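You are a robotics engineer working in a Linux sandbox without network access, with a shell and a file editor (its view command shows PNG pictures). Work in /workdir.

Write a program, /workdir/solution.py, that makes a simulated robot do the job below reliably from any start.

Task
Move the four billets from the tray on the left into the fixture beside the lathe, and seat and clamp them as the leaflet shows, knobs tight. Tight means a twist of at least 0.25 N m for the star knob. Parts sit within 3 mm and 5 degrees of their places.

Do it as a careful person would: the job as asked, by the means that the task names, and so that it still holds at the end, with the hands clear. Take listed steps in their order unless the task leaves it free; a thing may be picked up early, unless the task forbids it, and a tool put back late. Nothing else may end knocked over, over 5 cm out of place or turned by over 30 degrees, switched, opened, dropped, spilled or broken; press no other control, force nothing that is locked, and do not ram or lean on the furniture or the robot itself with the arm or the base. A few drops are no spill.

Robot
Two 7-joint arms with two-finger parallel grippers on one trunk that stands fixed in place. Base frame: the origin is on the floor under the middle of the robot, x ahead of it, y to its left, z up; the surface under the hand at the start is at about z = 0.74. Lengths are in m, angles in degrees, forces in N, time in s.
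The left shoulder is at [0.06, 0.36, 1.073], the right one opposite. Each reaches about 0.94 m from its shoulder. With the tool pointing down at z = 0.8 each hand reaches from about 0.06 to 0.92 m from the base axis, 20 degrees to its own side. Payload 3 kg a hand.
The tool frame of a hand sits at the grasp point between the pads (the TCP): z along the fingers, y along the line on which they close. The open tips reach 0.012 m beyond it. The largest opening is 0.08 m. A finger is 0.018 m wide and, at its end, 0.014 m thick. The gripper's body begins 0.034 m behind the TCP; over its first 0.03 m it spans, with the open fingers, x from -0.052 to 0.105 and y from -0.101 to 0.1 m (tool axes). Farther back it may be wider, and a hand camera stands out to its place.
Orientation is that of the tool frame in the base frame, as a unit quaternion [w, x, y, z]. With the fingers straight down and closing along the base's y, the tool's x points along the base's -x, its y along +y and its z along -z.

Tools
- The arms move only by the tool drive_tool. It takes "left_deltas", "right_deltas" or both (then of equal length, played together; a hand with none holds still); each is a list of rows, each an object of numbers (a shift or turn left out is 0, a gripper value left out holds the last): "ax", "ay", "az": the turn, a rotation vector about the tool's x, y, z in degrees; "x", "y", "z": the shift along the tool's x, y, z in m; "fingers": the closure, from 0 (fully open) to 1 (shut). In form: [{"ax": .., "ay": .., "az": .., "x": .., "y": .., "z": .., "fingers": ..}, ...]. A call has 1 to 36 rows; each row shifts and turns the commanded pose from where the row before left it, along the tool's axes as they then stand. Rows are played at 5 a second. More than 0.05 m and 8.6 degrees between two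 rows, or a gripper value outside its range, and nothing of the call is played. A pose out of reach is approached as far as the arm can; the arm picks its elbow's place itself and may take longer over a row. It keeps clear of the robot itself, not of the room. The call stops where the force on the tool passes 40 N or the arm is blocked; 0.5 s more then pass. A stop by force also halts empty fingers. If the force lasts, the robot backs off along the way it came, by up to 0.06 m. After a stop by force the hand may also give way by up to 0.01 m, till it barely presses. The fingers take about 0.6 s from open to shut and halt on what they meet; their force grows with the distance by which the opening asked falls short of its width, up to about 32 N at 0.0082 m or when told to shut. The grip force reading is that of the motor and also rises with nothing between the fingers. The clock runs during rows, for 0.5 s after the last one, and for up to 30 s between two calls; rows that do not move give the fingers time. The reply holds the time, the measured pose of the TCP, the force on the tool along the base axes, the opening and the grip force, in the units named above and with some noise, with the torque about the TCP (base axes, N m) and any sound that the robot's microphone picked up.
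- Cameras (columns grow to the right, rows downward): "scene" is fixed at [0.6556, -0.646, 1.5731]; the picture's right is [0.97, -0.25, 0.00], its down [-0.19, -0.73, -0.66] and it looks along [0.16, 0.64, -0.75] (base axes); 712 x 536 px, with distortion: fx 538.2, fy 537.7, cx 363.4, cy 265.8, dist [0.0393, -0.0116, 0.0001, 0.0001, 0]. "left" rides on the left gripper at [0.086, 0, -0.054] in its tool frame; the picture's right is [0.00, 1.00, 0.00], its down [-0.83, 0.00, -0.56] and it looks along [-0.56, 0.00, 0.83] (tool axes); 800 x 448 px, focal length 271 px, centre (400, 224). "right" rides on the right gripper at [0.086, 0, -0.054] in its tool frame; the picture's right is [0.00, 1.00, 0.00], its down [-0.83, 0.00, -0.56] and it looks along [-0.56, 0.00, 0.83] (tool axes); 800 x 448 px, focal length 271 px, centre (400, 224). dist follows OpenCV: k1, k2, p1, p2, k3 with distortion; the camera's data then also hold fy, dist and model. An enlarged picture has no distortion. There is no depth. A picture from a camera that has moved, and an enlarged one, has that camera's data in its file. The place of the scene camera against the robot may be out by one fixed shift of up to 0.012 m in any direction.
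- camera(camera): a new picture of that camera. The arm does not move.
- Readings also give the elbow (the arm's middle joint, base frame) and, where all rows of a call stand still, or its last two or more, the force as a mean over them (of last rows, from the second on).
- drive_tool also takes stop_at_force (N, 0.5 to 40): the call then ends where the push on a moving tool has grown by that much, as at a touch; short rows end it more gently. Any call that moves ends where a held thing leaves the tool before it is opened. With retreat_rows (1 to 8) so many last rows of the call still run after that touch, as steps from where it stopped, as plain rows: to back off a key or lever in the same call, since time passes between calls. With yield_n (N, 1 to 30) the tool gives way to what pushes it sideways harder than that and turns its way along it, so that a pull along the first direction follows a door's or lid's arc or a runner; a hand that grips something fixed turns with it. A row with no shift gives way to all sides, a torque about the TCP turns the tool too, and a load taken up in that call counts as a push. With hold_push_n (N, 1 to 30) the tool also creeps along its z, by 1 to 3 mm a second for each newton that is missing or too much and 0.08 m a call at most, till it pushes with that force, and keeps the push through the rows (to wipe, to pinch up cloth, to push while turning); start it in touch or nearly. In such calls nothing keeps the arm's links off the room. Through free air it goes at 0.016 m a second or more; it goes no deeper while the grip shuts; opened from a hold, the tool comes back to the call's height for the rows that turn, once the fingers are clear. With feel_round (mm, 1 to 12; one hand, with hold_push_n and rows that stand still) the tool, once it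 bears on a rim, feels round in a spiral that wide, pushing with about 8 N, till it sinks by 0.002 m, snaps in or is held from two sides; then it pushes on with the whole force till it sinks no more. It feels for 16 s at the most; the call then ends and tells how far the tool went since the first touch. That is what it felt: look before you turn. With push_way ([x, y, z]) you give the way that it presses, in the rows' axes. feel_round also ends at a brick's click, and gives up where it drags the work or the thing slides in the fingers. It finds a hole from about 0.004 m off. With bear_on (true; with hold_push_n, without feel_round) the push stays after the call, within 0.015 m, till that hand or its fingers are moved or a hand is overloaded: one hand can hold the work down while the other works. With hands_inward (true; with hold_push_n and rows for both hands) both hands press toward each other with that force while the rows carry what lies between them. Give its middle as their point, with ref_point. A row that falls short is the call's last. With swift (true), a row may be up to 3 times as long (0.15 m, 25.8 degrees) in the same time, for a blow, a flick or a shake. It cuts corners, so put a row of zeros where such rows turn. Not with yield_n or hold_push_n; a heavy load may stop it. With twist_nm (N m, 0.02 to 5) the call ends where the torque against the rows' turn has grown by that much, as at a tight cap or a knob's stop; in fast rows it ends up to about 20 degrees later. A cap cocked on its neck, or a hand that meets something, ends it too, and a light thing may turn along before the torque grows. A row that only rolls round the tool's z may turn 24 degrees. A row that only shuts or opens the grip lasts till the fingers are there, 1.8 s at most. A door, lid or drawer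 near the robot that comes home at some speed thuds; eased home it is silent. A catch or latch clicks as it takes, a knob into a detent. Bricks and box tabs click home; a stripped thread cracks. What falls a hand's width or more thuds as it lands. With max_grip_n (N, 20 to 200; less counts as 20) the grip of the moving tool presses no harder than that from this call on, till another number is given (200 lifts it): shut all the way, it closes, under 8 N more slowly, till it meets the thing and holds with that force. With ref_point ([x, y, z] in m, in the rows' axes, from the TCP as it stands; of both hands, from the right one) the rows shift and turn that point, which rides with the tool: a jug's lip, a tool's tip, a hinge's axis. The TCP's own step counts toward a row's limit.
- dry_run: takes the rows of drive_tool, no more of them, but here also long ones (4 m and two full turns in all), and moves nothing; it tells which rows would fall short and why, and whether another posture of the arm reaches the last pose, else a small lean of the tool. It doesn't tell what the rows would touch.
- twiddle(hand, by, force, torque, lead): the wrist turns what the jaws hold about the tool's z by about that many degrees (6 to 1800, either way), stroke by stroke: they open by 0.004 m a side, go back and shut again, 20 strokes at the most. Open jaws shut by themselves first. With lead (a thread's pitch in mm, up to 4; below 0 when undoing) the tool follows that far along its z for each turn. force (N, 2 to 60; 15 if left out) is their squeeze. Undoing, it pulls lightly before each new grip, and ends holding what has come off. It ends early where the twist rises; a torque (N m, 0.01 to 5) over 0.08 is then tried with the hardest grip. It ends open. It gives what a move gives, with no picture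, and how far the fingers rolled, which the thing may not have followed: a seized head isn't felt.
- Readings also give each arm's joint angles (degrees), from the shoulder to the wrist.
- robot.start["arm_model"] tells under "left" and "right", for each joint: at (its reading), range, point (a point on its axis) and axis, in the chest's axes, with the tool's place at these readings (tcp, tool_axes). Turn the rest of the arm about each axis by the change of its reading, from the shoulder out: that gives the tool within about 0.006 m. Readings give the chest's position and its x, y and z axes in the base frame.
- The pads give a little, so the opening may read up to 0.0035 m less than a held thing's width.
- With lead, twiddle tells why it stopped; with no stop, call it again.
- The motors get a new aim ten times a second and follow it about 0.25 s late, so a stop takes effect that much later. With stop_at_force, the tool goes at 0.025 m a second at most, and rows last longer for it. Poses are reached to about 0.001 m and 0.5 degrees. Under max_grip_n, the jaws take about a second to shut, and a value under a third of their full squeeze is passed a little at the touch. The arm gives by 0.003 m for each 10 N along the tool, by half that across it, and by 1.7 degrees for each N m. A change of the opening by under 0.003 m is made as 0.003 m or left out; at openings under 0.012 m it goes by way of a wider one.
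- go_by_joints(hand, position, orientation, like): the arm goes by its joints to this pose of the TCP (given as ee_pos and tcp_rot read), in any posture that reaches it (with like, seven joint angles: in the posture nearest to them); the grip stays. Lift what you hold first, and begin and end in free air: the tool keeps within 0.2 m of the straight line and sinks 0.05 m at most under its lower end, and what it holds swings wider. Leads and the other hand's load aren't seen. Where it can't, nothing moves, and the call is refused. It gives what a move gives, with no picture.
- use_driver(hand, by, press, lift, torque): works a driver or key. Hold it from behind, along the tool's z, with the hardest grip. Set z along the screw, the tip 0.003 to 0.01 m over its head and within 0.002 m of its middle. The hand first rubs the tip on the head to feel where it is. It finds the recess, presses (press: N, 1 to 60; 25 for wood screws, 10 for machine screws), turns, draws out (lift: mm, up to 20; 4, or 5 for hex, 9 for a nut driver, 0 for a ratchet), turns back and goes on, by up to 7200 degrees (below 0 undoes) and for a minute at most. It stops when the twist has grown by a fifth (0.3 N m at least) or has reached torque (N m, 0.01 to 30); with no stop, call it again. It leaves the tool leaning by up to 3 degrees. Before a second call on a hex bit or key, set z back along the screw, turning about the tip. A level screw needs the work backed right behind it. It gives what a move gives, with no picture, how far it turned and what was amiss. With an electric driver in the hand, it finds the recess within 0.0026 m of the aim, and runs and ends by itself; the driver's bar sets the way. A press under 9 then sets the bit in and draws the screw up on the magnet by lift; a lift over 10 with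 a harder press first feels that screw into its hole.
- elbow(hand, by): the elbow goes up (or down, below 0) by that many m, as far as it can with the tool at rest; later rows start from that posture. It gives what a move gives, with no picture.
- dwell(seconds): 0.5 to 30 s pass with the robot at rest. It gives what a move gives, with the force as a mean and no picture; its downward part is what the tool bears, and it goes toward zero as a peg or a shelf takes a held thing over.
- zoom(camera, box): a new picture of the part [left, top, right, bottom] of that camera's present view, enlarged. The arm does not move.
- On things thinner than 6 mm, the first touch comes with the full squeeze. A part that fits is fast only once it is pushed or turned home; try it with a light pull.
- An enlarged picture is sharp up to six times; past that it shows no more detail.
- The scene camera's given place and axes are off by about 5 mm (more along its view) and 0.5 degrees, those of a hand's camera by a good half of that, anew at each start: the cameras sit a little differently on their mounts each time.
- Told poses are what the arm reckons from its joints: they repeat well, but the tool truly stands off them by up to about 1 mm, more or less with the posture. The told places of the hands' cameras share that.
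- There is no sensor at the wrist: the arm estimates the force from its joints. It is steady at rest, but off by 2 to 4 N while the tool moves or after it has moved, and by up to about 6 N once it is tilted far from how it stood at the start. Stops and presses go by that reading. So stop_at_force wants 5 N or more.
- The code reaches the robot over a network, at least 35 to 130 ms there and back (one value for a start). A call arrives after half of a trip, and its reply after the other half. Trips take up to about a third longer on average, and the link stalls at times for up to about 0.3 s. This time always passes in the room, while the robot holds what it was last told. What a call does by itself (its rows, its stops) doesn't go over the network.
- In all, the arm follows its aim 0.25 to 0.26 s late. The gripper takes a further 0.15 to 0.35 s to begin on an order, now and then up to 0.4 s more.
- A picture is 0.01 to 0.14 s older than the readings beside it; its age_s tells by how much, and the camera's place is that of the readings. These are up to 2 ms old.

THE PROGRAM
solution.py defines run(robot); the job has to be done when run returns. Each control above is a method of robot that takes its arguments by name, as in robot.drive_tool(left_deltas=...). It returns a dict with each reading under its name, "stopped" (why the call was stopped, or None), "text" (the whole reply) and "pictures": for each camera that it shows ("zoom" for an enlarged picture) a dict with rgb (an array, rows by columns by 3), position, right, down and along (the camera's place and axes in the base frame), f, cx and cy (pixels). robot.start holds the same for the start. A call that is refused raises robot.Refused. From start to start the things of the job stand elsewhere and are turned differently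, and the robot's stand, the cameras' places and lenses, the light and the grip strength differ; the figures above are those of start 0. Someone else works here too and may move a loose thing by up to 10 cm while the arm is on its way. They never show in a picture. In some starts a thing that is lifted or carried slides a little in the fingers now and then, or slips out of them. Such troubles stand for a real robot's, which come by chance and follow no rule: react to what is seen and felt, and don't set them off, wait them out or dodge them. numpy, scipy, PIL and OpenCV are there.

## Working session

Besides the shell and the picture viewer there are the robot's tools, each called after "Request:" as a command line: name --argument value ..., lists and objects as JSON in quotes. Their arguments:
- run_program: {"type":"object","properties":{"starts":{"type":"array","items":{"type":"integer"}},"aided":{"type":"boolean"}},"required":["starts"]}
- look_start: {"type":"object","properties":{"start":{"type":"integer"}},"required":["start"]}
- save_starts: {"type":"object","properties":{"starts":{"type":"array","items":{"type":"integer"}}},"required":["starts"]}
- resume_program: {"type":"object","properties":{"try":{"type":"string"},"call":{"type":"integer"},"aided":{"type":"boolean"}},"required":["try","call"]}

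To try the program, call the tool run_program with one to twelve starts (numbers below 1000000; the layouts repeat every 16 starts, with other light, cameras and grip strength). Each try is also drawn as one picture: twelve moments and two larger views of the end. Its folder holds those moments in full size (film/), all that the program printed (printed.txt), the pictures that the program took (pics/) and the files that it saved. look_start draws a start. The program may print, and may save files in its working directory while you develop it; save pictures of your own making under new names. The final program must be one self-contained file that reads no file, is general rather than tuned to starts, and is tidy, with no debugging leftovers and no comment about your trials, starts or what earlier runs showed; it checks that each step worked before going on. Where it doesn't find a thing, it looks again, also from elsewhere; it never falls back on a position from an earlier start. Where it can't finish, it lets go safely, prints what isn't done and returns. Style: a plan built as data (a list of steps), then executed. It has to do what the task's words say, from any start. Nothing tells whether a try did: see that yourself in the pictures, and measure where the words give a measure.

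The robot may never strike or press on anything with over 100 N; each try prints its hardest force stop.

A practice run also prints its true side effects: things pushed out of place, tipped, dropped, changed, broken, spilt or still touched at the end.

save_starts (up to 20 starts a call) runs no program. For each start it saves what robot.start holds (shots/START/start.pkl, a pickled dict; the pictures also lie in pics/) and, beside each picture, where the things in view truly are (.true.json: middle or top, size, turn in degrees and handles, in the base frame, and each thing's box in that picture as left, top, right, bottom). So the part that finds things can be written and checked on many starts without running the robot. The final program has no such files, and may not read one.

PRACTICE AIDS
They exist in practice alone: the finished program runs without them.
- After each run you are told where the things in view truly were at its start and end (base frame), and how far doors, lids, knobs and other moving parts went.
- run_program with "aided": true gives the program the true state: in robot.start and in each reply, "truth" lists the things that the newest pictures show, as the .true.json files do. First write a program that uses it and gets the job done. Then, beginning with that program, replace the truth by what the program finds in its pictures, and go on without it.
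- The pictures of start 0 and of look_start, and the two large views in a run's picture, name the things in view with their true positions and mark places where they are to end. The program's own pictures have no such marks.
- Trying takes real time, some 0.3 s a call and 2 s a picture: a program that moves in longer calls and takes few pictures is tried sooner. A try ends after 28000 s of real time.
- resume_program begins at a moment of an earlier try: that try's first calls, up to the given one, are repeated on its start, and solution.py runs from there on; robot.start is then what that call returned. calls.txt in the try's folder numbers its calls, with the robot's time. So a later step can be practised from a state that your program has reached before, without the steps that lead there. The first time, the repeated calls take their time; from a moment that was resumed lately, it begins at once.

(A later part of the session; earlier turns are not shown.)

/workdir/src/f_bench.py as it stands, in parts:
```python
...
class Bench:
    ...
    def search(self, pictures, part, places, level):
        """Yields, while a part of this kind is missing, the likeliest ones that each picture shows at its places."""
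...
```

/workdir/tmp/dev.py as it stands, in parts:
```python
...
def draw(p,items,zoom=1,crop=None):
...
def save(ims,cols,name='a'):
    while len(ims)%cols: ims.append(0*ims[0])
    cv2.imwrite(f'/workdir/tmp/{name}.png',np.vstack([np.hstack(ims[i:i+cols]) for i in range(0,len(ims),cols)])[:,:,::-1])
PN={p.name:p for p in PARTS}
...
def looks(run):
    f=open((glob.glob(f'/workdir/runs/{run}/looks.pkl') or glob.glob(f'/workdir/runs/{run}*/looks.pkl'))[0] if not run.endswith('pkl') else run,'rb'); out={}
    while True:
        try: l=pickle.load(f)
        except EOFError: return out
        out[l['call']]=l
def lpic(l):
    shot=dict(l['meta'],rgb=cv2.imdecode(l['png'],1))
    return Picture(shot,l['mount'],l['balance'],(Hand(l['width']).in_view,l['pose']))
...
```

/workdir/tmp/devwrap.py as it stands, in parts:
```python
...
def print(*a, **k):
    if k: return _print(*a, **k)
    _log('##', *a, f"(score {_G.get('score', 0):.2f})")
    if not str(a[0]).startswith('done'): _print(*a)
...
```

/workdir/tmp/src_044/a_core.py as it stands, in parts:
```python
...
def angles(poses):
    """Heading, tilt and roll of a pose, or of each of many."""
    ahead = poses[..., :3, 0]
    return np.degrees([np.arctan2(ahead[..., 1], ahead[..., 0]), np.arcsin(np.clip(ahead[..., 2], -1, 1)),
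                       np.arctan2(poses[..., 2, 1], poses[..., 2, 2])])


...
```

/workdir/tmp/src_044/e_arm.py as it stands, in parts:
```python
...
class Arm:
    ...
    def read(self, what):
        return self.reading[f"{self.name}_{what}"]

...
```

```bash
cd /workdir; f() { grep -v "^chest\|^right joints\|^left joints\|SOUND\|^heard" $1 | awk -v a=$2 -v b=$3 -F'[][ ]' '/^\[/{c=$2} c>=a && c<=b' | sed 's/  */ /g' | cut -c1-200; }; f runs/045_start0/trace.txt 345 692; echo; f runs/045_start3/trace.txt 475 766
```

```text
[345 604s 595r] afresh [-0.9 -1.2 0.6] [ 0.2 0.1 -0.2]
[345 604s 595r] DROP strap clamp [ 766.5 -211. 846.5] [6.6 0. 0. ]
[345 604s 595r] ## seat the right strap clamp: the right arm dropped it on purpose (score 0.87)
[349 614s 601r] afresh [ 0.4 0.2 -0.1] [ 0.1 -0.1 -0.1]
[349 614s 601r] unwound right [ 10. -20. -20. 143. -8. 56. -4.] -> [ -4. -19. -6. 143. -2. 56. -9.]
[353 622s 607r] stock True missing [('star knob', 1), ('strap clamp', 1)]
[355 655s 764r] stray 0.70 [ 743. -284.4 764.2] [42.5 52.5 8.3]
[355 655s 769r] seen True star knob 0.75 [ 742.9 -284.3 764.2] [45.6 53.1 5.7] lean 53 err [-0.5 0.3 0.2] ttilt 53
[357 687s 963r] stray 0.86 [ 791.9 -188.5 757.3] [175.9 0.3 42.6]
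[357 687s 964r] seen True strap clamp 0.86 [ 792.1 -188.4 757.2] [175.9 0.3 42.7] lean 43 err [-0.4 1.7 -0.2] ttilt 41
[357 687s 991r] MOVE right star knob relay 0.53 w38 lean 53>0 pick [ 745.2 -281.4 764.2] [52.7 27.3 -0. ] sl 157 put [623.9 41.7 766.2] [ 90. -26. 0.] sl 48
[360 712s 1003r] on True star knob 0.87 [ 743.3 -284.6 764.3] [120.5 28.8 -47.2] lean 53 err [-0.4 0.3 0.3] ttilt 53
[364 719s 1006r] feel 10 left [ 0.2 -0.1 0.5] F [-1.5 -0.1 -0.9]
[365 721s 1007r] took True 0.0381 32.0 q3 30
[368 730s 1018r] hold 0.81 loc [0. 0. 0.] shift [ 0.3 0.4 -0.2] turn [-0.7 1.8 -0.3] err [-0.3 0.1 -0.7] ttilt 1
[374 736s 1024r] ease True probes 0 left [0.3 0.2 0.1] cmd [0. 0. 0.]
[376 740s 1035r] MOVE left strap clamp relay 0.73 w24 lean 0>0 pick [759.4 -0.3 844.5] [179.8 -2. 0. ] sl 26 put [ 623.9 -148.5 764.7] [-90. -2. 0.] sl 36
[381 763s 1047r] on True strap clamp 0.78 [779.6 -1. 840.8] [179.7 -0. 0. ] lean 0 err [-0.4 0. 2.1] ttilt 0
[385 769s 1050r] feel 10 left [-0.5 0.4 -0.4] F [-0.2 -1. 1.5]
[386 770s 1052r] took True 0.0241 31.9 q3 14
[388 778s 1061r] hold 0.89 loc [0. 0. 0.] shift [ 0. -0.5 0.3] turn [-0. -0.5 0.1] err [-0.8 -0.6 2.3] ttilt 0
[394 784s 1068r] ease True probes 0 left [ 0.4 -0.5 1.8] cmd [0. 0. 0.]
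[396 787s 1081r] MOVE right short brass billet relay 0.83 w30 lean 0>0 pick [ 732. -101.3 806. ] [45. 0. 0.] sl 84 put [659.9 123.5 796.2] [90. 0. 0.] sl 33
[399 804s 1089r] afresh [-0.3 0. -0.3] [0. 0. 0.1]
[399 804s 1089r] unwound left [ 13. -20. -23. 143. -9. 56. -4.] -> [ -4. -19. -6. 143. -3. 56. -9.]
[401 810s 1094r] on True short brass billet 0.79 [ 731.4 -100.2 813.2] [45. 0. 0.] lean 0 err [-0.6 -0.2 0.2] ttilt 0
[404 815s 1096r] feel 10 left [-0.7 -0.2 0.4] F [-1.3 -1.3 -0.5]
[405 816s 1097r] took True 0.0296 32.1 q3 6
[407 823s 1104r] hold 0.87 loc [0. 0. 0.] shift [ 1.2 0.3 -1. ] turn [-0. 0.1 0. ] err [-0.4 -0. -1. ] ttilt 0
[412 828s 1109r] ease True probes 0 left [-0.1 -0.3 0. ] cmd [0. 0. 0.]
[414 832s 1114r] MOVE right short brass billet relay 0.68 w30 lean 0>0 pick [827.3 -99.9 805.1] [ 0.1 10. 0. ] sl 25 put [647.9 -20.5 796.2] [75. 10. 0.] sl 147
[417 842s 1119r] on True short brass billet 0.76 [827.6 -99.8 812.9] [0.1 0. 0. ] lean 0 err [-0.4 0.2 -0.1] ttilt 0
[421 848s 1122r] feel 10 left [ 0.2 -0.5 -0.3] F [ 1. -0.4 0.1]
[422 849s 1123r] took True 0.0296 32.1 q3 3
[424 856s 1132r] hold 0.89 loc [0. 0. 0.] shift [0.2 0.6 0.3] turn [ 0. 0.2 -0. ] err [-0.4 0.3 -0.2] ttilt 0
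[430 862s 1137r] ease True probes 0 left [ 0.6 -0.2 -0. ] cmd [0. 0. 0.]
[432 865s 1141r] MOVE right strap clamp relay 0.01 w27 lean 43>42 pick [ 831.6 -195.9 758.8] [-4.1 -0.3 -0.7] sl 9 put [619.9 200.3 760.8] [180. 0. -0.] sl 7
[435 873s 1146r] on True strap clamp 0.85 [ 792.4 -189.2 755.5] [ -4.2 1.4 -37.3] lean 37 err [ 0.1 1.5 -2.4] ttilt 41
[439 879s 1149r] feel 10 left [-0.1 0.2 -0. ] F [ 0.1 -1.9 -1.4]
[440 881s 1150r] took True 0.0263 31.9 q3 2
[442 894s 1160r] afresh [-4.4 -0.2 -0.1] [ 0.2 0. -0.3]
[444 895s 1162r] ## seat the right strap clamp: the strap clamp does not sit in the jaws as it should (score 0.42)
[448 906s 1168r] afresh [ 3.8 -1.1 -1.7] [0.1 0.1 0.2]
[453 918s 1174r] stock True missing [('star knob', 2), ('short brass billet', 2), ('strap clamp', 2)]
[455 939s 1201r] stray 0.79 [615.3 65.5 765.2] [61.9 0. 0. ]
[455 939s 1202r] seen True star knob 0.80 [615.5 66. 766.2] [61.9 0. 0. ] lean 0 err [-0.5 -0. -0.3] ttilt 0
[457 952s 1217r] stray 0.83 [678.8 222. 801.8] [0. 0. 0.]
[457 952s 1218r] seen True short brass billet 0.82 [678.6 221.7 802.1] [0. 0. 0.] lean 0 err [-0.4 -0.3 0.1] ttilt 0
[460 961s 1225r] stray 0.75 [669.3 -8.7 800.2] [0. 0. 0.]
[460 961s 1225r] seen True short brass billet 0.80 [668.1 -7.2 802.3] [0. 0. 0.] lean 0 err [-0.9 -0.2 0.3] ttilt 0
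[463 994s 1263r] stray 0.77 [657.2 202.1 751. ] [178.9 1.3 90.8]
[463 994s 1263r] seen True strap clamp 0.76 [656.9 187.9 751.2] [179.3 -0.2 -89.3] lean 89 err [ 0. -2.3 -0.9] ttilt 90
[465 997s 1265r] stray 0.64 [741. 69.1 763.4] [-177.7 -3.7 120.2]
[465 997s 1266r] seen False strap clamp 0.45 [751.1 58. 772.1] [-176.7 -5.2 -59.6] lean 60 err [ 94. -133.4 15.7] ttilt 90
[470 1010s 1277r] stock True missing [('star knob', 1), ('strap clamp', 1)]
[472 1044s 1322r] stray 0.85 [ 588.1 -261.7 765.9] [67.1 0. 0. ]
[472 1044s 1323r] seen True star knob 0.85 [ 588.4 -261.7 766.5] [67.1 0. 0. ] lean 0 err [-0.6 0.3 0. ] ttilt 0
[474 1073s 1362r] stray 0.87 [ 642.2 -128.4 758.7] [83.5 -1.1 38. ]
[474 1073s 1363r] seen True strap clamp 0.88 [ 642.5 -127.7 757.6] [82.9 -0.5 42.5] lean 42 err [ 0.6 -0. 0.1] ttilt 41
[474 1073s 1363r] MOVE right short brass billet final 0.68 w30 lean 0>0 pick [668.1 -7.2 794.3] [45. 10. 0.] sl 131 put [827.6 -99.9 804.7] [ 0.1 10. 0. ] sl 25
[477 1078s 1366r] on True short brass billet 0.79 [668.5 -7.2 801.5] [45. -0. 0.] lean 0 err [-0.5 -0.2 -0.5] ttilt 0
[479 1082s 1368r] feel 10 left [-0.6 -0.1 0.6] F [ 0.3 -0.9 -1.3]
[480 1084s 1369r] took True 0.03 32.4 q3 17
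[482 1091s 1376r] hold 0.83 loc [-0.5 -0.2 0.6] shift [ 0.4 0. -0.5] turn [-0.1 0.1 0. ] err [-1. -0.3 -0.7] ttilt 0
[498 1104s 1392r] ease True probes 0 left [ 0.2 -0.2 0.1] cmd [0. 0. 0.]
[501 1108s 1395r] on True short brass billet 0.77 [ 827.5 -100.3 812.8] [0.1 0. 0. ] lean 0 err [-0.5 -0.3 -0.2] ttilt 0
[501 1108s 1395r] is_at True [-0. -0.4 1.1] [-0. 0. 0.]
[501 1108s 1395r] ## done: seat the far right short brass billet (score 0.77)
[501 1108s 1395r] MOVE left short brass billet final 0.68 w30 lean 0>0 pick [678.6 221.7 794.1] [-75. 12. 0.] sl 185 put [ 731.8 -100.5 806.2] [-60. 12. 0.] sl 25
[505 1122s 1403r] on True short brass billet 0.80 [678.9 221.4 803.1] [-75. 0. 0.] lean 0 err [-0.1 -0.6 1.1] ttilt 0
[508 1127s 1406r] feel 10 left [ 0.5 -0.5 -0.1] F [-0.1 0. 1.5]
[509 1128s 1407r] took True 0.0296 32.0 q3 0
[510 1132s 1410r] afresh [-0.5 -0.2 -0.4] [0.1 0.1 0.1]
[510 1132s 1410r] DROP short brass billet [676.5 80.3 858.1] [-67.5 0. 0. ]
[510 1132s 1410r] ## seat the near right short brass billet: the left arm dropped it on purpose (score 0.80)
[514 1142s 1415r] afresh [ 0.1 0.1 -0.5] [-0.1 -0.2 -0.3]
[514 1142s 1415r] unwound left [ 12. -20. -22. 143. -9. 56. -4.] -> [ -4. -19. -7. 143. -2. 55. -9.]
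[518 1151s 1422r] stock True missing [('short brass billet', 1)]
[520 1165s 1439r] stray 0.90 [675.4 94.8 802.4] [0. 0. 0.]
[520 1165s 1440r] seen True short brass billet 0.88 [675.3 94.9 802.1] [0. 0. 0.] lean 0 err [ 0.3 -0.1 0.1] ttilt 0
[520 1165s 1440r] MOVE right short brass billet final 0.82 w30 lean 0>0 pick [675.3 94.9 794.1] [105. 0. 0.] sl 38 put [ 731.6 -100. 804.7] [45.1 0. 0. ] sl 84
[524 1178s 1449r] on True short brass billet 0.91 [674.7 95.2 801.3] [105. 0. 0.] lean 0 err [-0.3 0.2 -0.7] ttilt 0
[528 1184s 1452r] feel 10 left [0.4 0.2 0.8] F [-0.4 -2.7 -0.6]
[529 1186s 1453r] took True 0.03 31.9 q3 16
[531 1192s 1461r] hold 0.79 loc [0.1 0.1 0.4] shift [-0.3 0.2 -0.2] turn [-0. -0. 0.] err [-0.8 -0.1 -0.2] ttilt 0
[547 1206s 1475r] ease True probes 0 left [ 0.1 -0.1 -0. ] cmd [0. 0. 0.]
[550 1209s 1479r] on True short brass billet 0.78 [ 731.5 -100.3 813.2] [0.1 0. 0. ] lean 0 err [-0.5 -0.3 0.2] ttilt 0
[550 1209s 1479r] is_at True [-0.1 -0.3 1.5] [-0. 0. 0.]
[550 1209s 1479r] ## done: seat the near right short brass billet (score 0.78)
[550 1209s 1480r] MOVE right strap clamp relay 0.03 w14 lean 89>90 pick [637. 195.3 762. ] [-180. -46.2 1. ] sl 66 put [658.1 130.5 826.2] [90. 44. 0.] sl 99
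[553 1218s 1486r] on True strap clamp 0.87 [655.3 188.9 751.3] [179.3 -2.8 -91.5] lean 92 err [-1.6 -1.4 -0.5] ttilt 90
[557 1224s 1490r] feel 10 left [ 0.6 -0.2 0. ] F [-0.2 -1.3 -1.1]
[558 1226s 1492r] took True 0.0141 32.2 q3 1
[560 1231s 1501r] hold 0.93 loc [0. 0. 0.] shift [-0.3 0.5 -1.3] turn [-0. -2.2 0.1] err [-2.7 1.5 0.5] ttilt 90
[566 1237s 1512r] ease True probes 0 left [-0.3 0.7 -0.2] cmd [0. 0. 0.]
[568 1240s 1515r] MOVE right strap clamp final 0.29 w24 lean 90>0 pick [656.1 141.5 804.2] [180. -46. -0.] sl 104 put [779.5 0.1 835.2] [ 0.1 44. 0. ] sl 96
[571 1248s 1520r] on True strap clamp 0.93 [653.1 141.2 802.8] [ -6.3 -89.8 172.5] lean 90 err [-2.1 0.3 -1.1] ttilt 90
[575 1254s 1524r] feel 10 left [ 0.5 0.1 -0.2] F [-1.2 0.6 -1.3]
[576 1256s 1525r] took True 0.0241 32.0 q3 9
[579 1266s 1544r] hold 0.66 loc [-0.7 -0.2 0.5] shift [-1. 0.6 0. ] turn [-0. 0.2 1. ] err [ 0.9 -0.1 1.2] ttilt 0
[602 1285s 1571r] ease True probes 8 left [1.3 0.5 0.5] cmd [1.3 0.5 0. ]
[605 1288s 1574r] on True strap clamp 0.73 [778.9 0.1 839.9] [-0.6 -0.1 -0.1] lean 0 err [-1.1 0.1 1.1] ttilt 0
[605 1288s 1574r] is_at True [-0.5 0. 0.7] [-0.7 -0.1 -0.1]
[605 1288s 1574r] ## done: seat the left strap clamp (score 0.73)
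[605 1288s 1599r] MOVE right strap clamp relay 0.01 w27 lean 42>90 pick [ 640.3 -107.3 759.2] [82.7 29.5 0.5] sl 196 put [627.6 -12.9 786.2] [177. -60. -0.] sl 216
[608 1319s 1611r] on True strap clamp 0.92 [ 642.6 -127.7 757.9] [83. 0.1 40. ] lean 40 err [1. 0. 0.2] ttilt 41
[611 1324s 1613r] feel 10 left [-0. -0.1 0.1] F [-0.5 -0.7 -0.6]
[612 1326s 1614r] took True 0.0266 32.2 q3 46
[614 1332s 1620r] ## seat the right strap clamp: the strap clamp does not sit in the jaws as it should (score 0.16)
[622 1350s 1630r] stock True missing [('strap clamp', 1)]
[624 1380s 1666r] stray 0.78 [641.7 -25.1 802.6] [ -9.8 89.9 116.3]
[624 1380s 1666r] seen True strap clamp 0.76 [637.8 -11.7 802.6] [-31.9 89.9 -41.6] lean 90 err [-0.7 1.9 -1.4] ttilt 90
[624 1380s 1667r] MOVE right strap clamp final 0.17 w24 lean 90>0 pick [639.2 -16.5 802.6] [106.6 -61.9 0.1] sl 43 put [779.6 -99.9 822.2] [ 0.1 28. 0. ] sl 115
[627 1387s 1670r] on True strap clamp 0.92 [637.4 -12.1 802.5] [-83.3 -89.8 170.6] lean 90 err [-1.1 1.5 -1.5] ttilt 90
[631 1393s 1673r] feel 10 left [ 0.4 -0.2 -0.2] F [-1. -0.3 -1.3]
[632 1394s 1674r] took True 0.0241 32.1 q3 15
[635 1403s 1686r] hold 0.79 loc [-0.6 -0.2 1. ] shift [-1.2 -0.1 0.4] turn [-0.1 -0.1 0.2] err [-0.6 -0.1 1.5] ttilt 0
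[648 1414s 1698r] ease True probes 0 left [ 0.5 -0.2 0.3] cmd [0. 0. 0.]
[651 1417s 1700r] on True strap clamp 0.84 [ 779.3 -100.4 826.7] [0.1 0. 0. ] lean 0 err [-0.7 -0.4 1. ] ttilt 0
[651 1417s 1700r] is_at True [-0.2 -0.5 0.5] [0. 0. 0.]
[651 1417s 1700r] ## done: seat the right strap clamp (score 0.84)
[651 1417s 1700r] MOVE right star knob final 0.72 w38 lean 0>0 pick [615.5 66. 760.2] [91.9 8. 0. ] sl 112 put [779.5 0.1 867.2] [60.1 8. 0. ] sl 26
[654 1423s 1704r] on True star knob 0.87 [615.2 66.6 766.8] [122. 0. -0.] lean 0 err [-0.8 0.6 0.3] ttilt 0
[656 1428s 1706r] feel 10 left [-0. 0.3 0.3] F [-0.7 -3. -0.5]
[657 1429s 1707r] took True 0.0374 31.8 q3 39
[659 1436s 1714r] hold 0.82 loc [0. 0. 0.] shift [-0.9 0.1 0.1] turn [-0. -0. 0.] err [-0.2 -0.2 0.2] ttilt 0
[666 1442s 1720r] ease True probes 0 left [ 0.1 -0.5 1.8] cmd [0. 0. 0.]
[669 1445s 1722r] on True star knob 0.88 [779.6 -0. 874.4] [30.3 0. 0. ] lean 0 err [-0.4 -0. -0.1] ttilt 0
[669 1445s 1722r] is_at True [ 0.1 -0.1 1.2] [30.2 0. 0. ]
[669 1445s 1722r] ## done: seat the left star knob (score 0.88)
[669 1445s 1722r] MOVE right star knob final 0.81 w38 lean 0>0 pick [ 588.4 -261.7 760.5] [37.1 0. 0. ] sl 258 put [779.6 -99.9 854.7] [60.1 0. 0. ] sl 42
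[672 1452s 1726r] on True star knob 0.88 [ 589. -261.4 766.5] [66.7 0. 0. ] lean 0 err [ 0. 0.6 -0. ] ttilt 0
[676 1458s 1729r] feel 10 left [-0.3 -0.1 -0.2] F [-0.4 -1.1 -0.3]
[677 1460s 1730r] took True 0.0374 31.7 q3 26
[679 1466s 1738r] hold 0.81 loc [0.1 0.1 0.3] shift [0.1 0.4 0.5] turn [ 0. -0. 0.] err [-0.2 0. -0. ] ttilt 0
[686 1472s 1743r] ease True probes 0 left [-0.4 -0.3 0.9] cmd [0. 0. 0.]
[689 1476s 1746r] on True star knob 0.85 [ 779.2 -100.2 861.7] [30.1 0. 0. ] lean 0 err [-0.8 -0.2 0.2] ttilt 0
[689 1476s 1746r] is_at True [-0.4 -0.2 1. ] [30. 0. 0.]
[689 1476s 1746r] ## done: seat the right star knob (score 0.85)
[692 1485s 1750r] afresh [ 0.6 -0.3 -0.2] [0. 0. 0.]
[692 1485s 1750r] unwound right [-38. -21. 26. 143. 11. 57. -19.] -> [ -4. -19. -6. 143. -3. 56. -9.]

[475 1042s 1394r] afresh [ 0.7 -0.8 -0.5] [-0.1 -0.3 -0. ]
[475 1042s 1394r] DROP star knob [660.8 -90.2 888.1] [30.3 -0. 0. ]
[475 1042s 1394r] ## seat the left star knob: the right arm dropped it on purpose (score 0.88)
[479 1052s 1402r] afresh [ 0. -0.3 -0.1] [-0.1 0. 0. ]
[479 1052s 1402r] unwound right [-26. -19. 15. 143. 6. 56. -16.] -> [ -4. -19. -6. 143. -2. 56. -9.]
[483 1063s 1411r] stock True missing [('star knob', 2)]
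[485 1096s 1458r] stray 0.81 [ 660.6 -104.5 764.7] [-3.4 0. 0. ]
[485 1096s 1459r] seen True star knob 0.82 [ 660.7 -104.5 765.5] [-3.5 0. 0. ] lean 0 err [ 0.7 0.5 -1. ] ttilt 0
[487 1100s 1462r] stray 0.71 [742.9 -66. 774. ] [-94.9 18.1 174.7]
[487 1100s 1464r] seen True star knob 0.73 [743.3 -65.7 773.2] [-93.8 17.7 174.8] lean 162 err [ 0.8 0.3 -3. ] ttilt 161
[487 1100s 1469r] MOVE right star knob relay 0.67 w38 lean 0>0 pick [ 660.7 -104.5 759.5] [-3.5 6. 0. ] sl 161 put [660.8 111.2 763.5] [90. 6. 0.] sl 48
[490 1112s 1478r] on True star knob 0.81 [ 660.4 -104.4 766.7] [-3.1 0. 0. ] lean 0 err [0.4 0.6 0.2] ttilt 0
[494 1118s 1482r] feel 10 left [0.3 0. 0.6] F [-1.7 -0.1 1.6]
[495 1120s 1484r] took True 0.0375 31.2 q3 4
[497 1126s 1493r] hold 0.90 loc [0. 0. 0.] shift [-0.6 -0.6 -0.3] turn [-0. -0. 0.] err [ 0.2 -0.2 -0.7] ttilt 0
[503 1132s 1499r] ease True probes 0 left [0.4 0. 0.1] cmd [0. 0. 0.]
[505 1135s 1505r] MOVE right strap clamp relay 0.74 w24 lean 0>0 pick [801. -99.7 831.7] [0.2 2. 0. ] sl 28 put [ 638.9 -114.7 765. ] [45. 2. 0.] sl 175
[508 1145s 1511r] on True strap clamp 0.91 [ 780.6 -100.1 826.6] [0.8 0. 0. ] lean 0 err [0.6 0.9 0.8] ttilt 0
[512 1151s 1514r] feel 10 left [ 0.1 0. -0.1] F [-1. 0.3 0.2]
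[513 1152s 1515r] took True 0.024 31.2 q3 0
[515 1158s 1524r] hold 0.82 loc [0. 0. 0.] shift [-0.3 -0.4 0.2] turn [ 0. -0.3 -0.2] err [0.7 0.9 1. ] ttilt 0
[521 1164s 1532r] ease True probes 0 left [0.1 0. 0.1] cmd [0. 0. 0.]
[523 1167s 1536r] MOVE right star knob relay 0.04 w22 lean 162>90 pick [746.3 -59.9 801.7] [83. 18.1 5.2] sl 67 put [625.8 -9.8 764.4] [135. -54. 0.] sl 132
[526 1173s 1541r] on True star knob 0.76 [742.7 -65.5 775.2] [-93.6 16.4 174.1] lean 163 err [ 0.3 0.2 -0.9] ttilt 161
[529 1179s 1544r] stop drive_tool stopped in row 7 (right hand): the force on the tool changed by as much as was asked; the commanded pose now lies on the row's line, as far along as t
[529 1179s 1544r] afresh [-0.1 0.8 2. ] [0.2 0.2 0.2]
[529 1179s 1544r] feel 10 left [-0.1 0.8 2. ] F [-1.1 1.4 1.3]
[531 1181s 1547r] took True 0.0208 30.6 q3 26
[533 1187s 1555r] hold 0.86 loc [-0.4 -0.2 0.7] shift [-1.2 0.3 -0.7] turn [ 0.7 -0. -0.5] err [-0.3 0.4 -0. ] ttilt 89
[539 1193s 1562r] ease True probes 0 left [0.2 0.3 0.7] cmd [0. 0. 0.]
[541 1197s 1566r] MOVE right strap clamp final 0.02 w24 lean 0>0 pick [ 624.8 -128.8 753. ] [45. 0. 0.] sl 185 put [780.4 -99.7 822.2] [-0.1 0. 0. ] sl 40
[544 1205s 1572r] on True strap clamp 0.89 [ 625.1 -128.7 759.7] [45. 0. 0.] lean 0 err [1.1 0.3 0.9] ttilt 0
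[548 1211s 1575r] feel 10 left [ 0.6 0.3 -0.3] F [-2.2 0.8 -0.4]
[549 1212s 1576r] took True 0.024 31.4 q3 9
[551 1218s 1587r] hold 0.82 loc [0. 0.2 0.4] shift [-0.6 -0.5 0.1] turn [-0. 0.8 -0.1] err [0.9 0. 0.3] ttilt 0
[566 1231s 1603r] ease True probes 0 left [ 0.3 -0. -0. ] cmd [0. 0. 0.]
[569 1234s 1606r] on True strap clamp 0.88 [781.1 -99.2 826.5] [-0.1 0. 0. ] lean 0 err [1.1 0.8 0.8] ttilt 0
[569 1234s 1606r] is_at True [0.7 0.5 0.3] [-0. 0. 0.]
[569 1234s 1606r] ## done: seat the right strap clamp (score 0.88)
[569 1234s 1606r] MOVE right star knob final 0.72 w38 lean 0>0 pick [660.8 111.2 761.5] [90. 8. 0.] sl 51 put [780.5 0.3 867.2] [59.9 8. 0. ] sl 25
[572 1240s 1610r] on True star knob 0.86 [661. 111.3 766.6] [90.4 0. 0. ] lean 0 err [0. 0.3 0.1] ttilt 0
[576 1247s 1612r] feel 10 left [0.1 0.5 0.5] F [-2.1 0.4 -0.4]
[577 1248s 1614r] took True 0.0375 31.1 q3 20
[579 1256s 1623r] hold 0.83 loc [0. 0. 0.] shift [ 0.2 -0.6 -0.3] turn [ 0.1 -0. -0. ] err [ 0.7 0.7 -0.4] ttilt 1
[586 1262s 1628r] ease True probes 0 left [-0.1 0.1 1.9] cmd [0. 0. 0.]
[589 1266s 1631r] on True star knob 0.85 [780.4 0.1 874.3] [-0.1 0. 0. ] lean 0 err [ 0.4 0.1 -0.2] ttilt 0
[589 1266s 1631r] is_at True [-0.1 -0.1 1.1] [0. 0. 0.]
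[589 1266s 1631r] ## done: seat the left star knob (score 0.85)
[589 1266s 1631r] MOVE left star knob relay 0.01 w38 lean 90>90 pick [642.1 -26.1 759.5] [-45. 0. -0.] sl 100 put [655.5 105.9 761.5] [-135. 0. -0.] sl 150
[593 1280s 1638r] on True star knob 0.81 [650.1 -32.8 758.9] [ 149.5 -88.8 -166. ] lean 91 err [ 1.5 -1.4 0.1] ttilt 90
[593 1280s 1638r] took False 0.0518 0.0 q3 12
[593 1280s 1638r] MOVE left star knob relay 0.01 w38 lean 91>90 pick [644.7 -27.5 764. ] [-44.5 0.8 -0. ] sl 100 put [656.7 107.1 766.5] [-135. 2. -0.] sl 148
[596 1285s 1641r] on True star knob 0.81 [650.2 -33.1 758.2] [ 45.7 -33.7 91.3] lean 91 err [ 1.6 -1.6 -0.5] ttilt 90
[600 1291s 1644r] feel 10 left [-0.3 -0.4 -0.8] F [ 0.1 -0.8 -0.1]
[601 1292s 1645r] took True 0.0373 31.3 q3 11
[603 1298s 1650r] hold 0.82 loc [0. 0. 0.] shift [-1. 0.6 0.9] turn [ 0. -0.1 0. ] err [ 0.7 -1.2 0.5] ttilt 89
[609 1305s 1655r] ease True probes 0 left [-0.2 0.3 0.3] cmd [0. 0. 0.]
[611 1308s 1657r] MOVE right star knob relay 0.02 w38 lean 90>0 pick [654.7 105.1 763.7] [45. 32. 0.] sl 121 put [657.1 113.3 764.7] [150. -58. 0.] sl 61
[614 1319s 1661r] afresh [ 0. 0.1 -0.4] [0.3 0. 0.1]
[614 1319s 1661r] unwound left [-33. -20. 21. 143. 9. 56. -18.] -> [ -4. -19. -6. 143. -3. 56. -8.]
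[616 1326s 1665r] on True star knob 0.92 [650.3 102.9 758.9] [50. 89.6 -4.4] lean 90 err [-0.2 0.6 -1.2] ttilt 90
[620 1332s 1668r] feel 10 left [ 0. 0.3 -0.1] F [-1.7 1.2 0. ]
[621 1333s 1669r] took True 0.0373 30.8 q3 9
[623 1340s 1675r] hold 0.90 loc [-0.5 -0.2 1. ] shift [-0.6 -0.2 0. ] turn [-0.1 -6. -0.2] err [-1. 1.5 -0.1] ttilt 1
[623 1340s 1675r] ## seat the right star knob: the star knob has slid too far in the jaws (score 0.90)
[626 1349s 1683r] feel 7 left [-0.1 -0.1 1.2] F [-1.7 0.7 2.6]
[631 1362s 1688r] afresh [-0.4 -0.1 0.3] [-0.1 -0.1 0. ]
[631 1362s 1688r] unwound right [-33. -20. 21. 143. 9. 56. -18.] -> [ -4. -19. -6. 143. -3. 56. -9.]
[635 1370s 1693r] stock True missing [('star knob', 1)]
[637 1395s 1721r] stray 0.61 [662.7 178.4 759.4] [178. 83. -87.3]
[637 1395s 1723r] seen True star knob 0.64 [662. 178.5 759.4] [179.4 30.2 -89.8] lean 90 err [ 1.2 -1. -0.7] ttilt 90
[637 1395s 1723r] MOVE right star knob relay 0.03 w38 lean 90>0 pick [662.1 183.3 763.6] [89.5 31.8 -0. ] sl 43 put [657.1 113.3 764.7] [150. -58. 0.] sl 61
[641 1410s 1730r] on True star knob 0.89 [661. 179.4 759.2] [76.6 89.6 13.5] lean 90 err [-0.1 -0.1 -0.9] ttilt 90
[644 1415s 1732r] feel 10 left [0.2 0.3 0. ] F [-1.5 1.5 0.7]
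[645 1416s 1733r] took True 0.0373 31.0 q3 21
[647 1422s 1739r] hold 0.86 loc [-0.6 -0.1 0.9] shift [-1.1 -0.1 -0.5] turn [-0.1 -9. -0.2] err [-1.6 1.2 0.4] ttilt 0
[647 1422s 1739r] ## seat the right star knob: the star knob has slid too far in the jaws (score 0.86)
[650 1430s 1747r] feel 7 left [0.6 1. 1.8] F [-2.8 2. 3.4]
[658 1451s 1756r] stock True missing [('star knob', 1)]
[660 1481s 1796r] stray 0.62 [662.4 178.4 760. ] [179.3 30.4 -89.6]
[660 1481s 1797r] seen True star knob 0.64 [662.5 178.4 760.2] [179.6 23.4 -89.4] lean 89 err [ 1.6 -1.1 0. ] ttilt 90
[660 1481s 1797r] MOVE right star knob relay 0.03 w38 lean 89>0 pick [662.6 183.3 764.4] [89.8 31.4 -0. ] sl 42 put [651.1 107.3 764.7] [150. -58. 0.] sl 69
[664 1496s 1805r] on True star knob 0.90 [661.6 179.2 759. ] [90.4 89.7 -0.3] lean 90 err [ 0.5 -0.3 -1.1] ttilt 90
[668 1502s 1809r] feel 10 left [-0.1 0.1 0.2] F [-2.1 0.7 -0.2]
[669 1504s 1810r] took True 0.0373 30.8 q3 16
[671 1509s 1818r] hold 0.87 loc [-0.5 -0.2 1. ] shift [-1. -0.2 -0.8] turn [ 0.1 -9. 0.2] err [-1.6 0.8 0.4] ttilt 0
[671 1509s 1818r] ## seat the right star knob: the star knob has slid too far in the jaws (score 0.87)
[674 1518s 1832r] stop drive_tool stopped in row 5 (right hand): the force on the tool changed by as much as was asked; the commanded pose now lies on the row's line, as far along as t
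[674 1518s 1832r] afresh [-0.7 0.7 1.9] [0.3 0.2 0.1]
[674 1518s 1832r] feel 7 left [-0.7 0.7 1.9] F [-1.1 -0.2 0.2]
[679 1530s 1840r] afresh [ 0.2 -0.4 0. ] [0. 0. 0.]
[679 1530s 1840r] unwound right [ 12. -20. -22. 143. -9. 56. -4.] -> [ -4. -19. -7. 143. -3. 56. -9.]
[683 1537s 1846r] stock True missing [('star knob', 1)]
[685 1561s 1881r] stray 0.62 [ 614.3 -139.3 755.7] [-28.5 88.1 72.9]
[685 1561s 1883r] seen True star knob 0.66 [ 614.2 -139.5 757.2] [134.1 35.6 -89.5] lean 90 err [ 0.8 -0.1 -2.9] ttilt 90
[685 1561s 1884r] MOVE left star knob relay 0.01 w38 lean 90>90 pick [ 619.6 -134.3 762.1] [-135.6 0.4 -0. ] sl 53 put [659. 109.4 766.5] [45. 0. -0.] sl 149
[688 1578s 1895r] afresh [-3.6 -2.5 3.3] [ 0.2 -0.3 -0.4]
[690 1579s 1897r] on True star knob 0.83 [ 613.3 -141.2 759.4] [-46.1 -34. 90.1] lean 90 err [ 0. -1.9 -0.6] ttilt 90
[692 1583s 1900r] feel 10 left [-0.2 0.5 -0.3] F [-0.6 -1.1 0.7]
[693 1585s 1902r] took True 0.0373 30.6 q3 9
[695 1592s 1912r] hold 0.86 loc [0. 0. 0.] shift [1.7 0.1 0.1] turn [0. 0.4 0.9] err [1.5 0.5 0.2] ttilt 90
[701 1598s 1918r] ease True probes 0 left [-0.1 0.7 0.1] cmd [0. 0. 0.]
[703 1602s 1920r] MOVE left star knob relay 0.02 w38 lean 90>0 pick [660.9 111.3 763.7] [-135. 32. 0.] sl 94 put [651.1 103.1 764.7] [-150. -58. 0.] sl 203
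[706 1609s 1928r] on True star knob 0.93 [663.7 114.9 760.2] [-119.3 89.7 -15.7] lean 90 err [ 1.1 -0.6 0.1] ttilt 90
[708 1614s 1931r] feel 10 left [-0.6 0.3 -0. ] F [ 0.1 -0.6 1.3]
[709 1615s 1932r] took True 0.0373 30.6 q3 32
[711 1620s 1939r] hold 0.83 loc [0. 0. 0.] shift [-2.5 0.3 -0.4] turn [ 0.3 -12. 0.7] err [-1.6 -2.6 2.7] ttilt 1
[711 1620s 1939r] ## seat the right star knob: the star knob has slid too far in the jaws (score 0.83)
[714 1630s 1950r] stop drive_tool stopped in row 5 (left hand): the force on the tool changed by as much as was asked; the commanded pose now lies on the row's line, as far along as th
[714 1630s 1950r] afresh [-0.4 -0.3 3.1] [-0.3 -0.1 -0.1]
[714 1630s 1950r] feel 7 left [-0.4 -0.3 3.1] F [-1.3 -1. 0.8]
[722 1649s 1963r] stock True missing [('star knob', 1)]
[724 1682s 2012r] stray 0.72 [643.3 116.8 759.9] [ 13.6 88.8 -60.2]
[724 1682s 2014r] seen True star knob 0.72 [643.4 116.8 759.7] [ 43.6 32.7 -89.7] lean 90 err [ 0.7 -1. -0.3] ttilt 90
[724 1682s 2015r] MOVE right star knob relay 0.02 w38 lean 90>0 pick [645.7 114.3 762.5] [133.8 -55.7 -0. ] sl 24 put [616. 33.2 766.2] [ 0. 34. 0.] sl 182
[729 1699s 2028r] on True star knob 0.73 [642.4 117.9 758.4] [-136.3 -33.7 89.9] lean 90 err [-0.3 0.2 -1.6] ttilt 90
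[733 1706s 2032r] feel 10 left [-0.1 0.5 -0.6] F [-0.8 -1.4 0.1]
[734 1707s 2034r] took True 0.0373 30.8 q3 8
[736 1715s 2046r] hold 0.71 loc [0. 0. 0.] shift [-0.7 0.1 1.2] turn [-0.5 -4.1 0.3] err [-0.6 0. 0.4] ttilt 1
[742 1721s 2053r] ease True probes 0 left [-0.2 -0.3 0. ] cmd [0. 0. 0.]
[744 1725s 2055r] MOVE right star knob final 0.79 w38 lean 0>0 pick [618.8 33.2 761.5] [30. 0. 0.] sl 115 put [780.4 -99.7 854.7] [59.9 0. 0. ] sl 41
[747 1729s 2060r] on True star knob 0.85 [617.8 33.2 766.5] [61. 0. 0.] lean 0 err [ 0.8 0.2 -0. ] ttilt 0
[751 1735s 2063r] feel 10 left [ 0.4 -0. -0.2] F [-1.2 0.4 -0.4]
[752 1737s 2066r] took True 0.0375 30.6 q3 18
[754 1744s 2078r] hold 0.82 loc [ 0. -0. 0.2] shift [-1. -0.4 0. ] turn [-0.3 -0.6 -0. ] err [0.5 0.6 0. ] ttilt 1
[761 1750s 2088r] ease True probes 0 left [-0.3 0.1 0.4] cmd [0. 0. 0.]
[764 1753s 2092r] on True star knob 0.88 [ 780.4 -100.2 861.7] [30.5 0. 0. ] lean 0 err [ 0.4 -0.2 0.2] ttilt 0
[764 1753s 2092r] is_at True [ 0. -0.5 1. ] [30.6 0. 0. ]
[764 1753s 2092r] ## done: seat the right star knob (score 0.88)
```

```bash
cd /workdir; cat > tmp/t27.py <<'EOF'
exec(open('/workdir/tmp/dev.py').read())
ims=[]
for a in sys.argv[1:]:
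    run,c=a.split(':'); l=looks(run)[int(c)]; p=lpic(l)
    items=[(PN[l['load'][0]].shape,l['pose']@l['load'][1],[])] if l['load'] else []
    ims.append(draw(p,items))
    for t in l['truth']:
        if l['load'] and t['name']==l['load'][0]: print(a,t['name'],np.array(t['centre'])*1000,t['tilt'],t['yaw'])
    if l['load']: print(' expected',(l['pose']@l['load'][1])[:3,3]*1000,angles(l['pose']@l['load'][1]))
save(ims,2)
EOF
python tmp/t27.py 045_start0:435 045_start0:444 045_start0:614 045_start3:366; sed -n 440,450p runs/045_start0/calls.txt | cut -c1-200
```

```text
045_start0:444 strap clamp [658. 199. 770.] 88 7.0
045_start0:444 strap clamp [ 636. -127.  751.] 41 -7.0
 expected [660.42 194.68 797.76] [-179.77   -0.12  -42.23]
045_start0:614 strap clamp [780.   0. 830.] 0 89.0
045_start0:614 strap clamp [641. -17. 846.] 90 -3.0
 expected [629.87  -8.02 845.99] [176.89 -89.59  41.66]
045_start3:366 strap clamp [663. 111. 851.] 90 -135.0
045_start3:366 strap clamp [780.   0. 830.] 0 -90.0
 expected [654.97 116.87 847.55] [-147.79  -89.69   77.44]
440 880.7 s drive_tool
441 888.5 s drive_tool
442 893.7 s drive_tool
443 894.7 s drive_tool
444 894.7 s camera
445 895.8 s drive_tool
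446 897.0 s drive_tool
447 905.1 s drive_tool
448 906.5 s drive_tool
449 907.5 s drive_tool
450 912.7 s drive_tool
```

View /workdir/tmp/a.png

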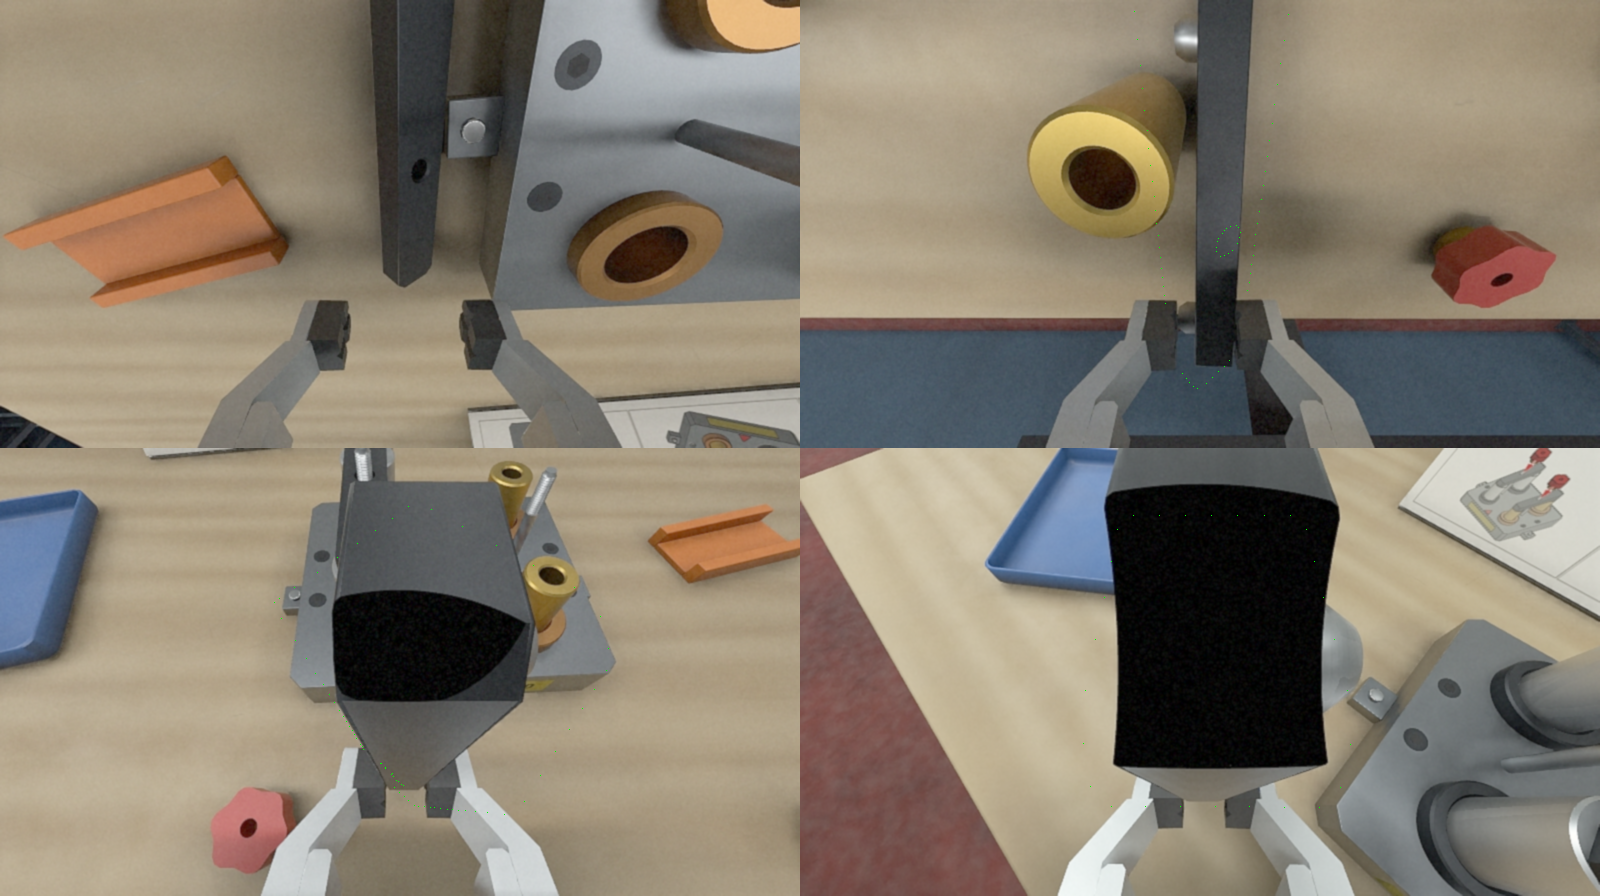

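```bash
cd /workdir; cat > tmp/t28.py <<'EOF'
import re,glob,sys
import numpy as np
rows=[]
for run in sorted(sum([glob.glob(f'/workdir/runs/{r}_*') for r in sys.argv[1:]],[])):
    mv=''
    for line in open(run+'/trace.txt'):
        if ' MOVE ' in line: mv=line
        m=re.search(r'\[(\d+) .*hold (\S+) loc \[.*?\] shift \[(.*?)\] turn \[(.*?)\](.*)',line)
        if m:
            t=np.array(m[4].split(),float); s=np.array(m[3].split(),float)
            rows.append((abs(t[1]),np.linalg.norm(s)))
            if abs(t[1])>2.2 or np.linalg.norm(s)>3.5: print(run.split('/')[-1],m[1],m[2],'shift',s,'turn',t,re.sub(r'\s+',' ',m[5]),re.sub(r'\s+',' ',mv.split('MOVE')[1].split('pick')[0]),re.findall(r'\[(.*?)\]',mv)[-1])
print(len(rows))
EOF
python tmp/t28.py 033 041 042 045
```

```text
042_start1 136 0.77 shift [ 0.5 -0.9 -1.9] turn [-0.4  3.   0.2]  err [-1.9 -1. -0.5] ttilt 0  left long aluminium billet final 0.52 w36 lean 0>0  -14.9  22.    0. 
042_start11 306 0.97 shift [ 1.7  0.1 -1.2] turn [ 0.1 -3.8  0.2]  err [-2.6 1.8 0.3] ttilt 1  right long aluminium billet final 0.18 w36 lean 90>0  134.8 -62.    0. 
042_start11 330 0.96 shift [ 2.3  0.4 -2.1] turn [-0.1 -5.7 -0.2]  err [-2.9 2.6 -0.2] ttilt 0  right long aluminium billet final 0.18 w36 lean 90>0  134.8 -62.    0. 
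042_start11 414 0.96 shift [0.5 1.2 0.7] turn [0.1 9.  0.1]  err [-1.5 -1.7 -0.6] ttilt 168  left long aluminium billet final 0.18 w36 lean 90>0  -149.9  -60.     0. 
042_start11 446 0.96 shift [-0.2 -0.2 -0.3] turn [-0.3 -3.  -0.4]  err [-4.4 -2.9 -0.2] ttilt 175  left long aluminium billet final 0.18 w36 lean 90>0  -149.9  -60.     0. 
042_start11 692 0.47 shift [-1.2  1.4 -6.4] turn [ 0.1 -6.   0.6]    left strap clamp relay 0.0 w27 lean 38>42  180.   8.   0.
042_start2 618 0.83 shift [0.  0.3 0. ] turn [ 1.4 -2.8  1.8]  err [1. 0.8 0.1] ttilt 2  right star knob relay 0.23 w38 lean 52>0  -30. -52.   0.
042_start3 157 0.81 shift [ 2.5  1.5 -2.3] turn [-0.5  2.8  0.2]  err [ 3. -0.2 -0.2] ttilt 0  left long aluminium billet final 0.5 w36 lean 0>0  -15.2  22.    0. 
045_start1 417 0.80 shift [1.8 0.1 0.9] turn [ 1.1 15.4  1.2]  err [ 1.5 -1.4 0.4] ttilt 0  right star knob relay 0.02 w38 lean 90>0  150. -58.   0.
045_start3 623 0.90 shift [-0.6 -0.2  0. ] turn [-0.1 -6.  -0.2]  err [-1. 1.5 -0.1] ttilt 1  right star knob relay 0.02 w38 lean 90>0  150. -58.   0.
045_start3 647 0.86 shift [-1.1 -0.1 -0.5] turn [-0.1 -9.  -0.2]  err [-1.6 1.2 0.4] ttilt 0  right star knob relay 0.03 w38 lean 90>0  150. -58.   0.
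045_start3 671 0.87 shift [-1.  -0.2 -0.8] turn [ 0.1 -9.   0.2]  err [-1.6 0.8 0.4] ttilt 0  right star knob relay 0.03 w38 lean 89>0  150. -58.   0.
045_start3 711 0.83 shift [-2.5  0.3 -0.4] turn [  0.3 -12.    0.7]  err [-1.6 -2.6 2.7] ttilt 1  left star knob relay 0.02 w38 lean 90>0  -150.  -58.    0.
045_start3 736 0.71 shift [-0.7  0.1  1.2] turn [-0.5 -4.1  0.3]  err [-0.6 0. 0.4] ttilt 1  right star knob relay 0.02 w38 lean 90>0   0. 34.  0.
503
```

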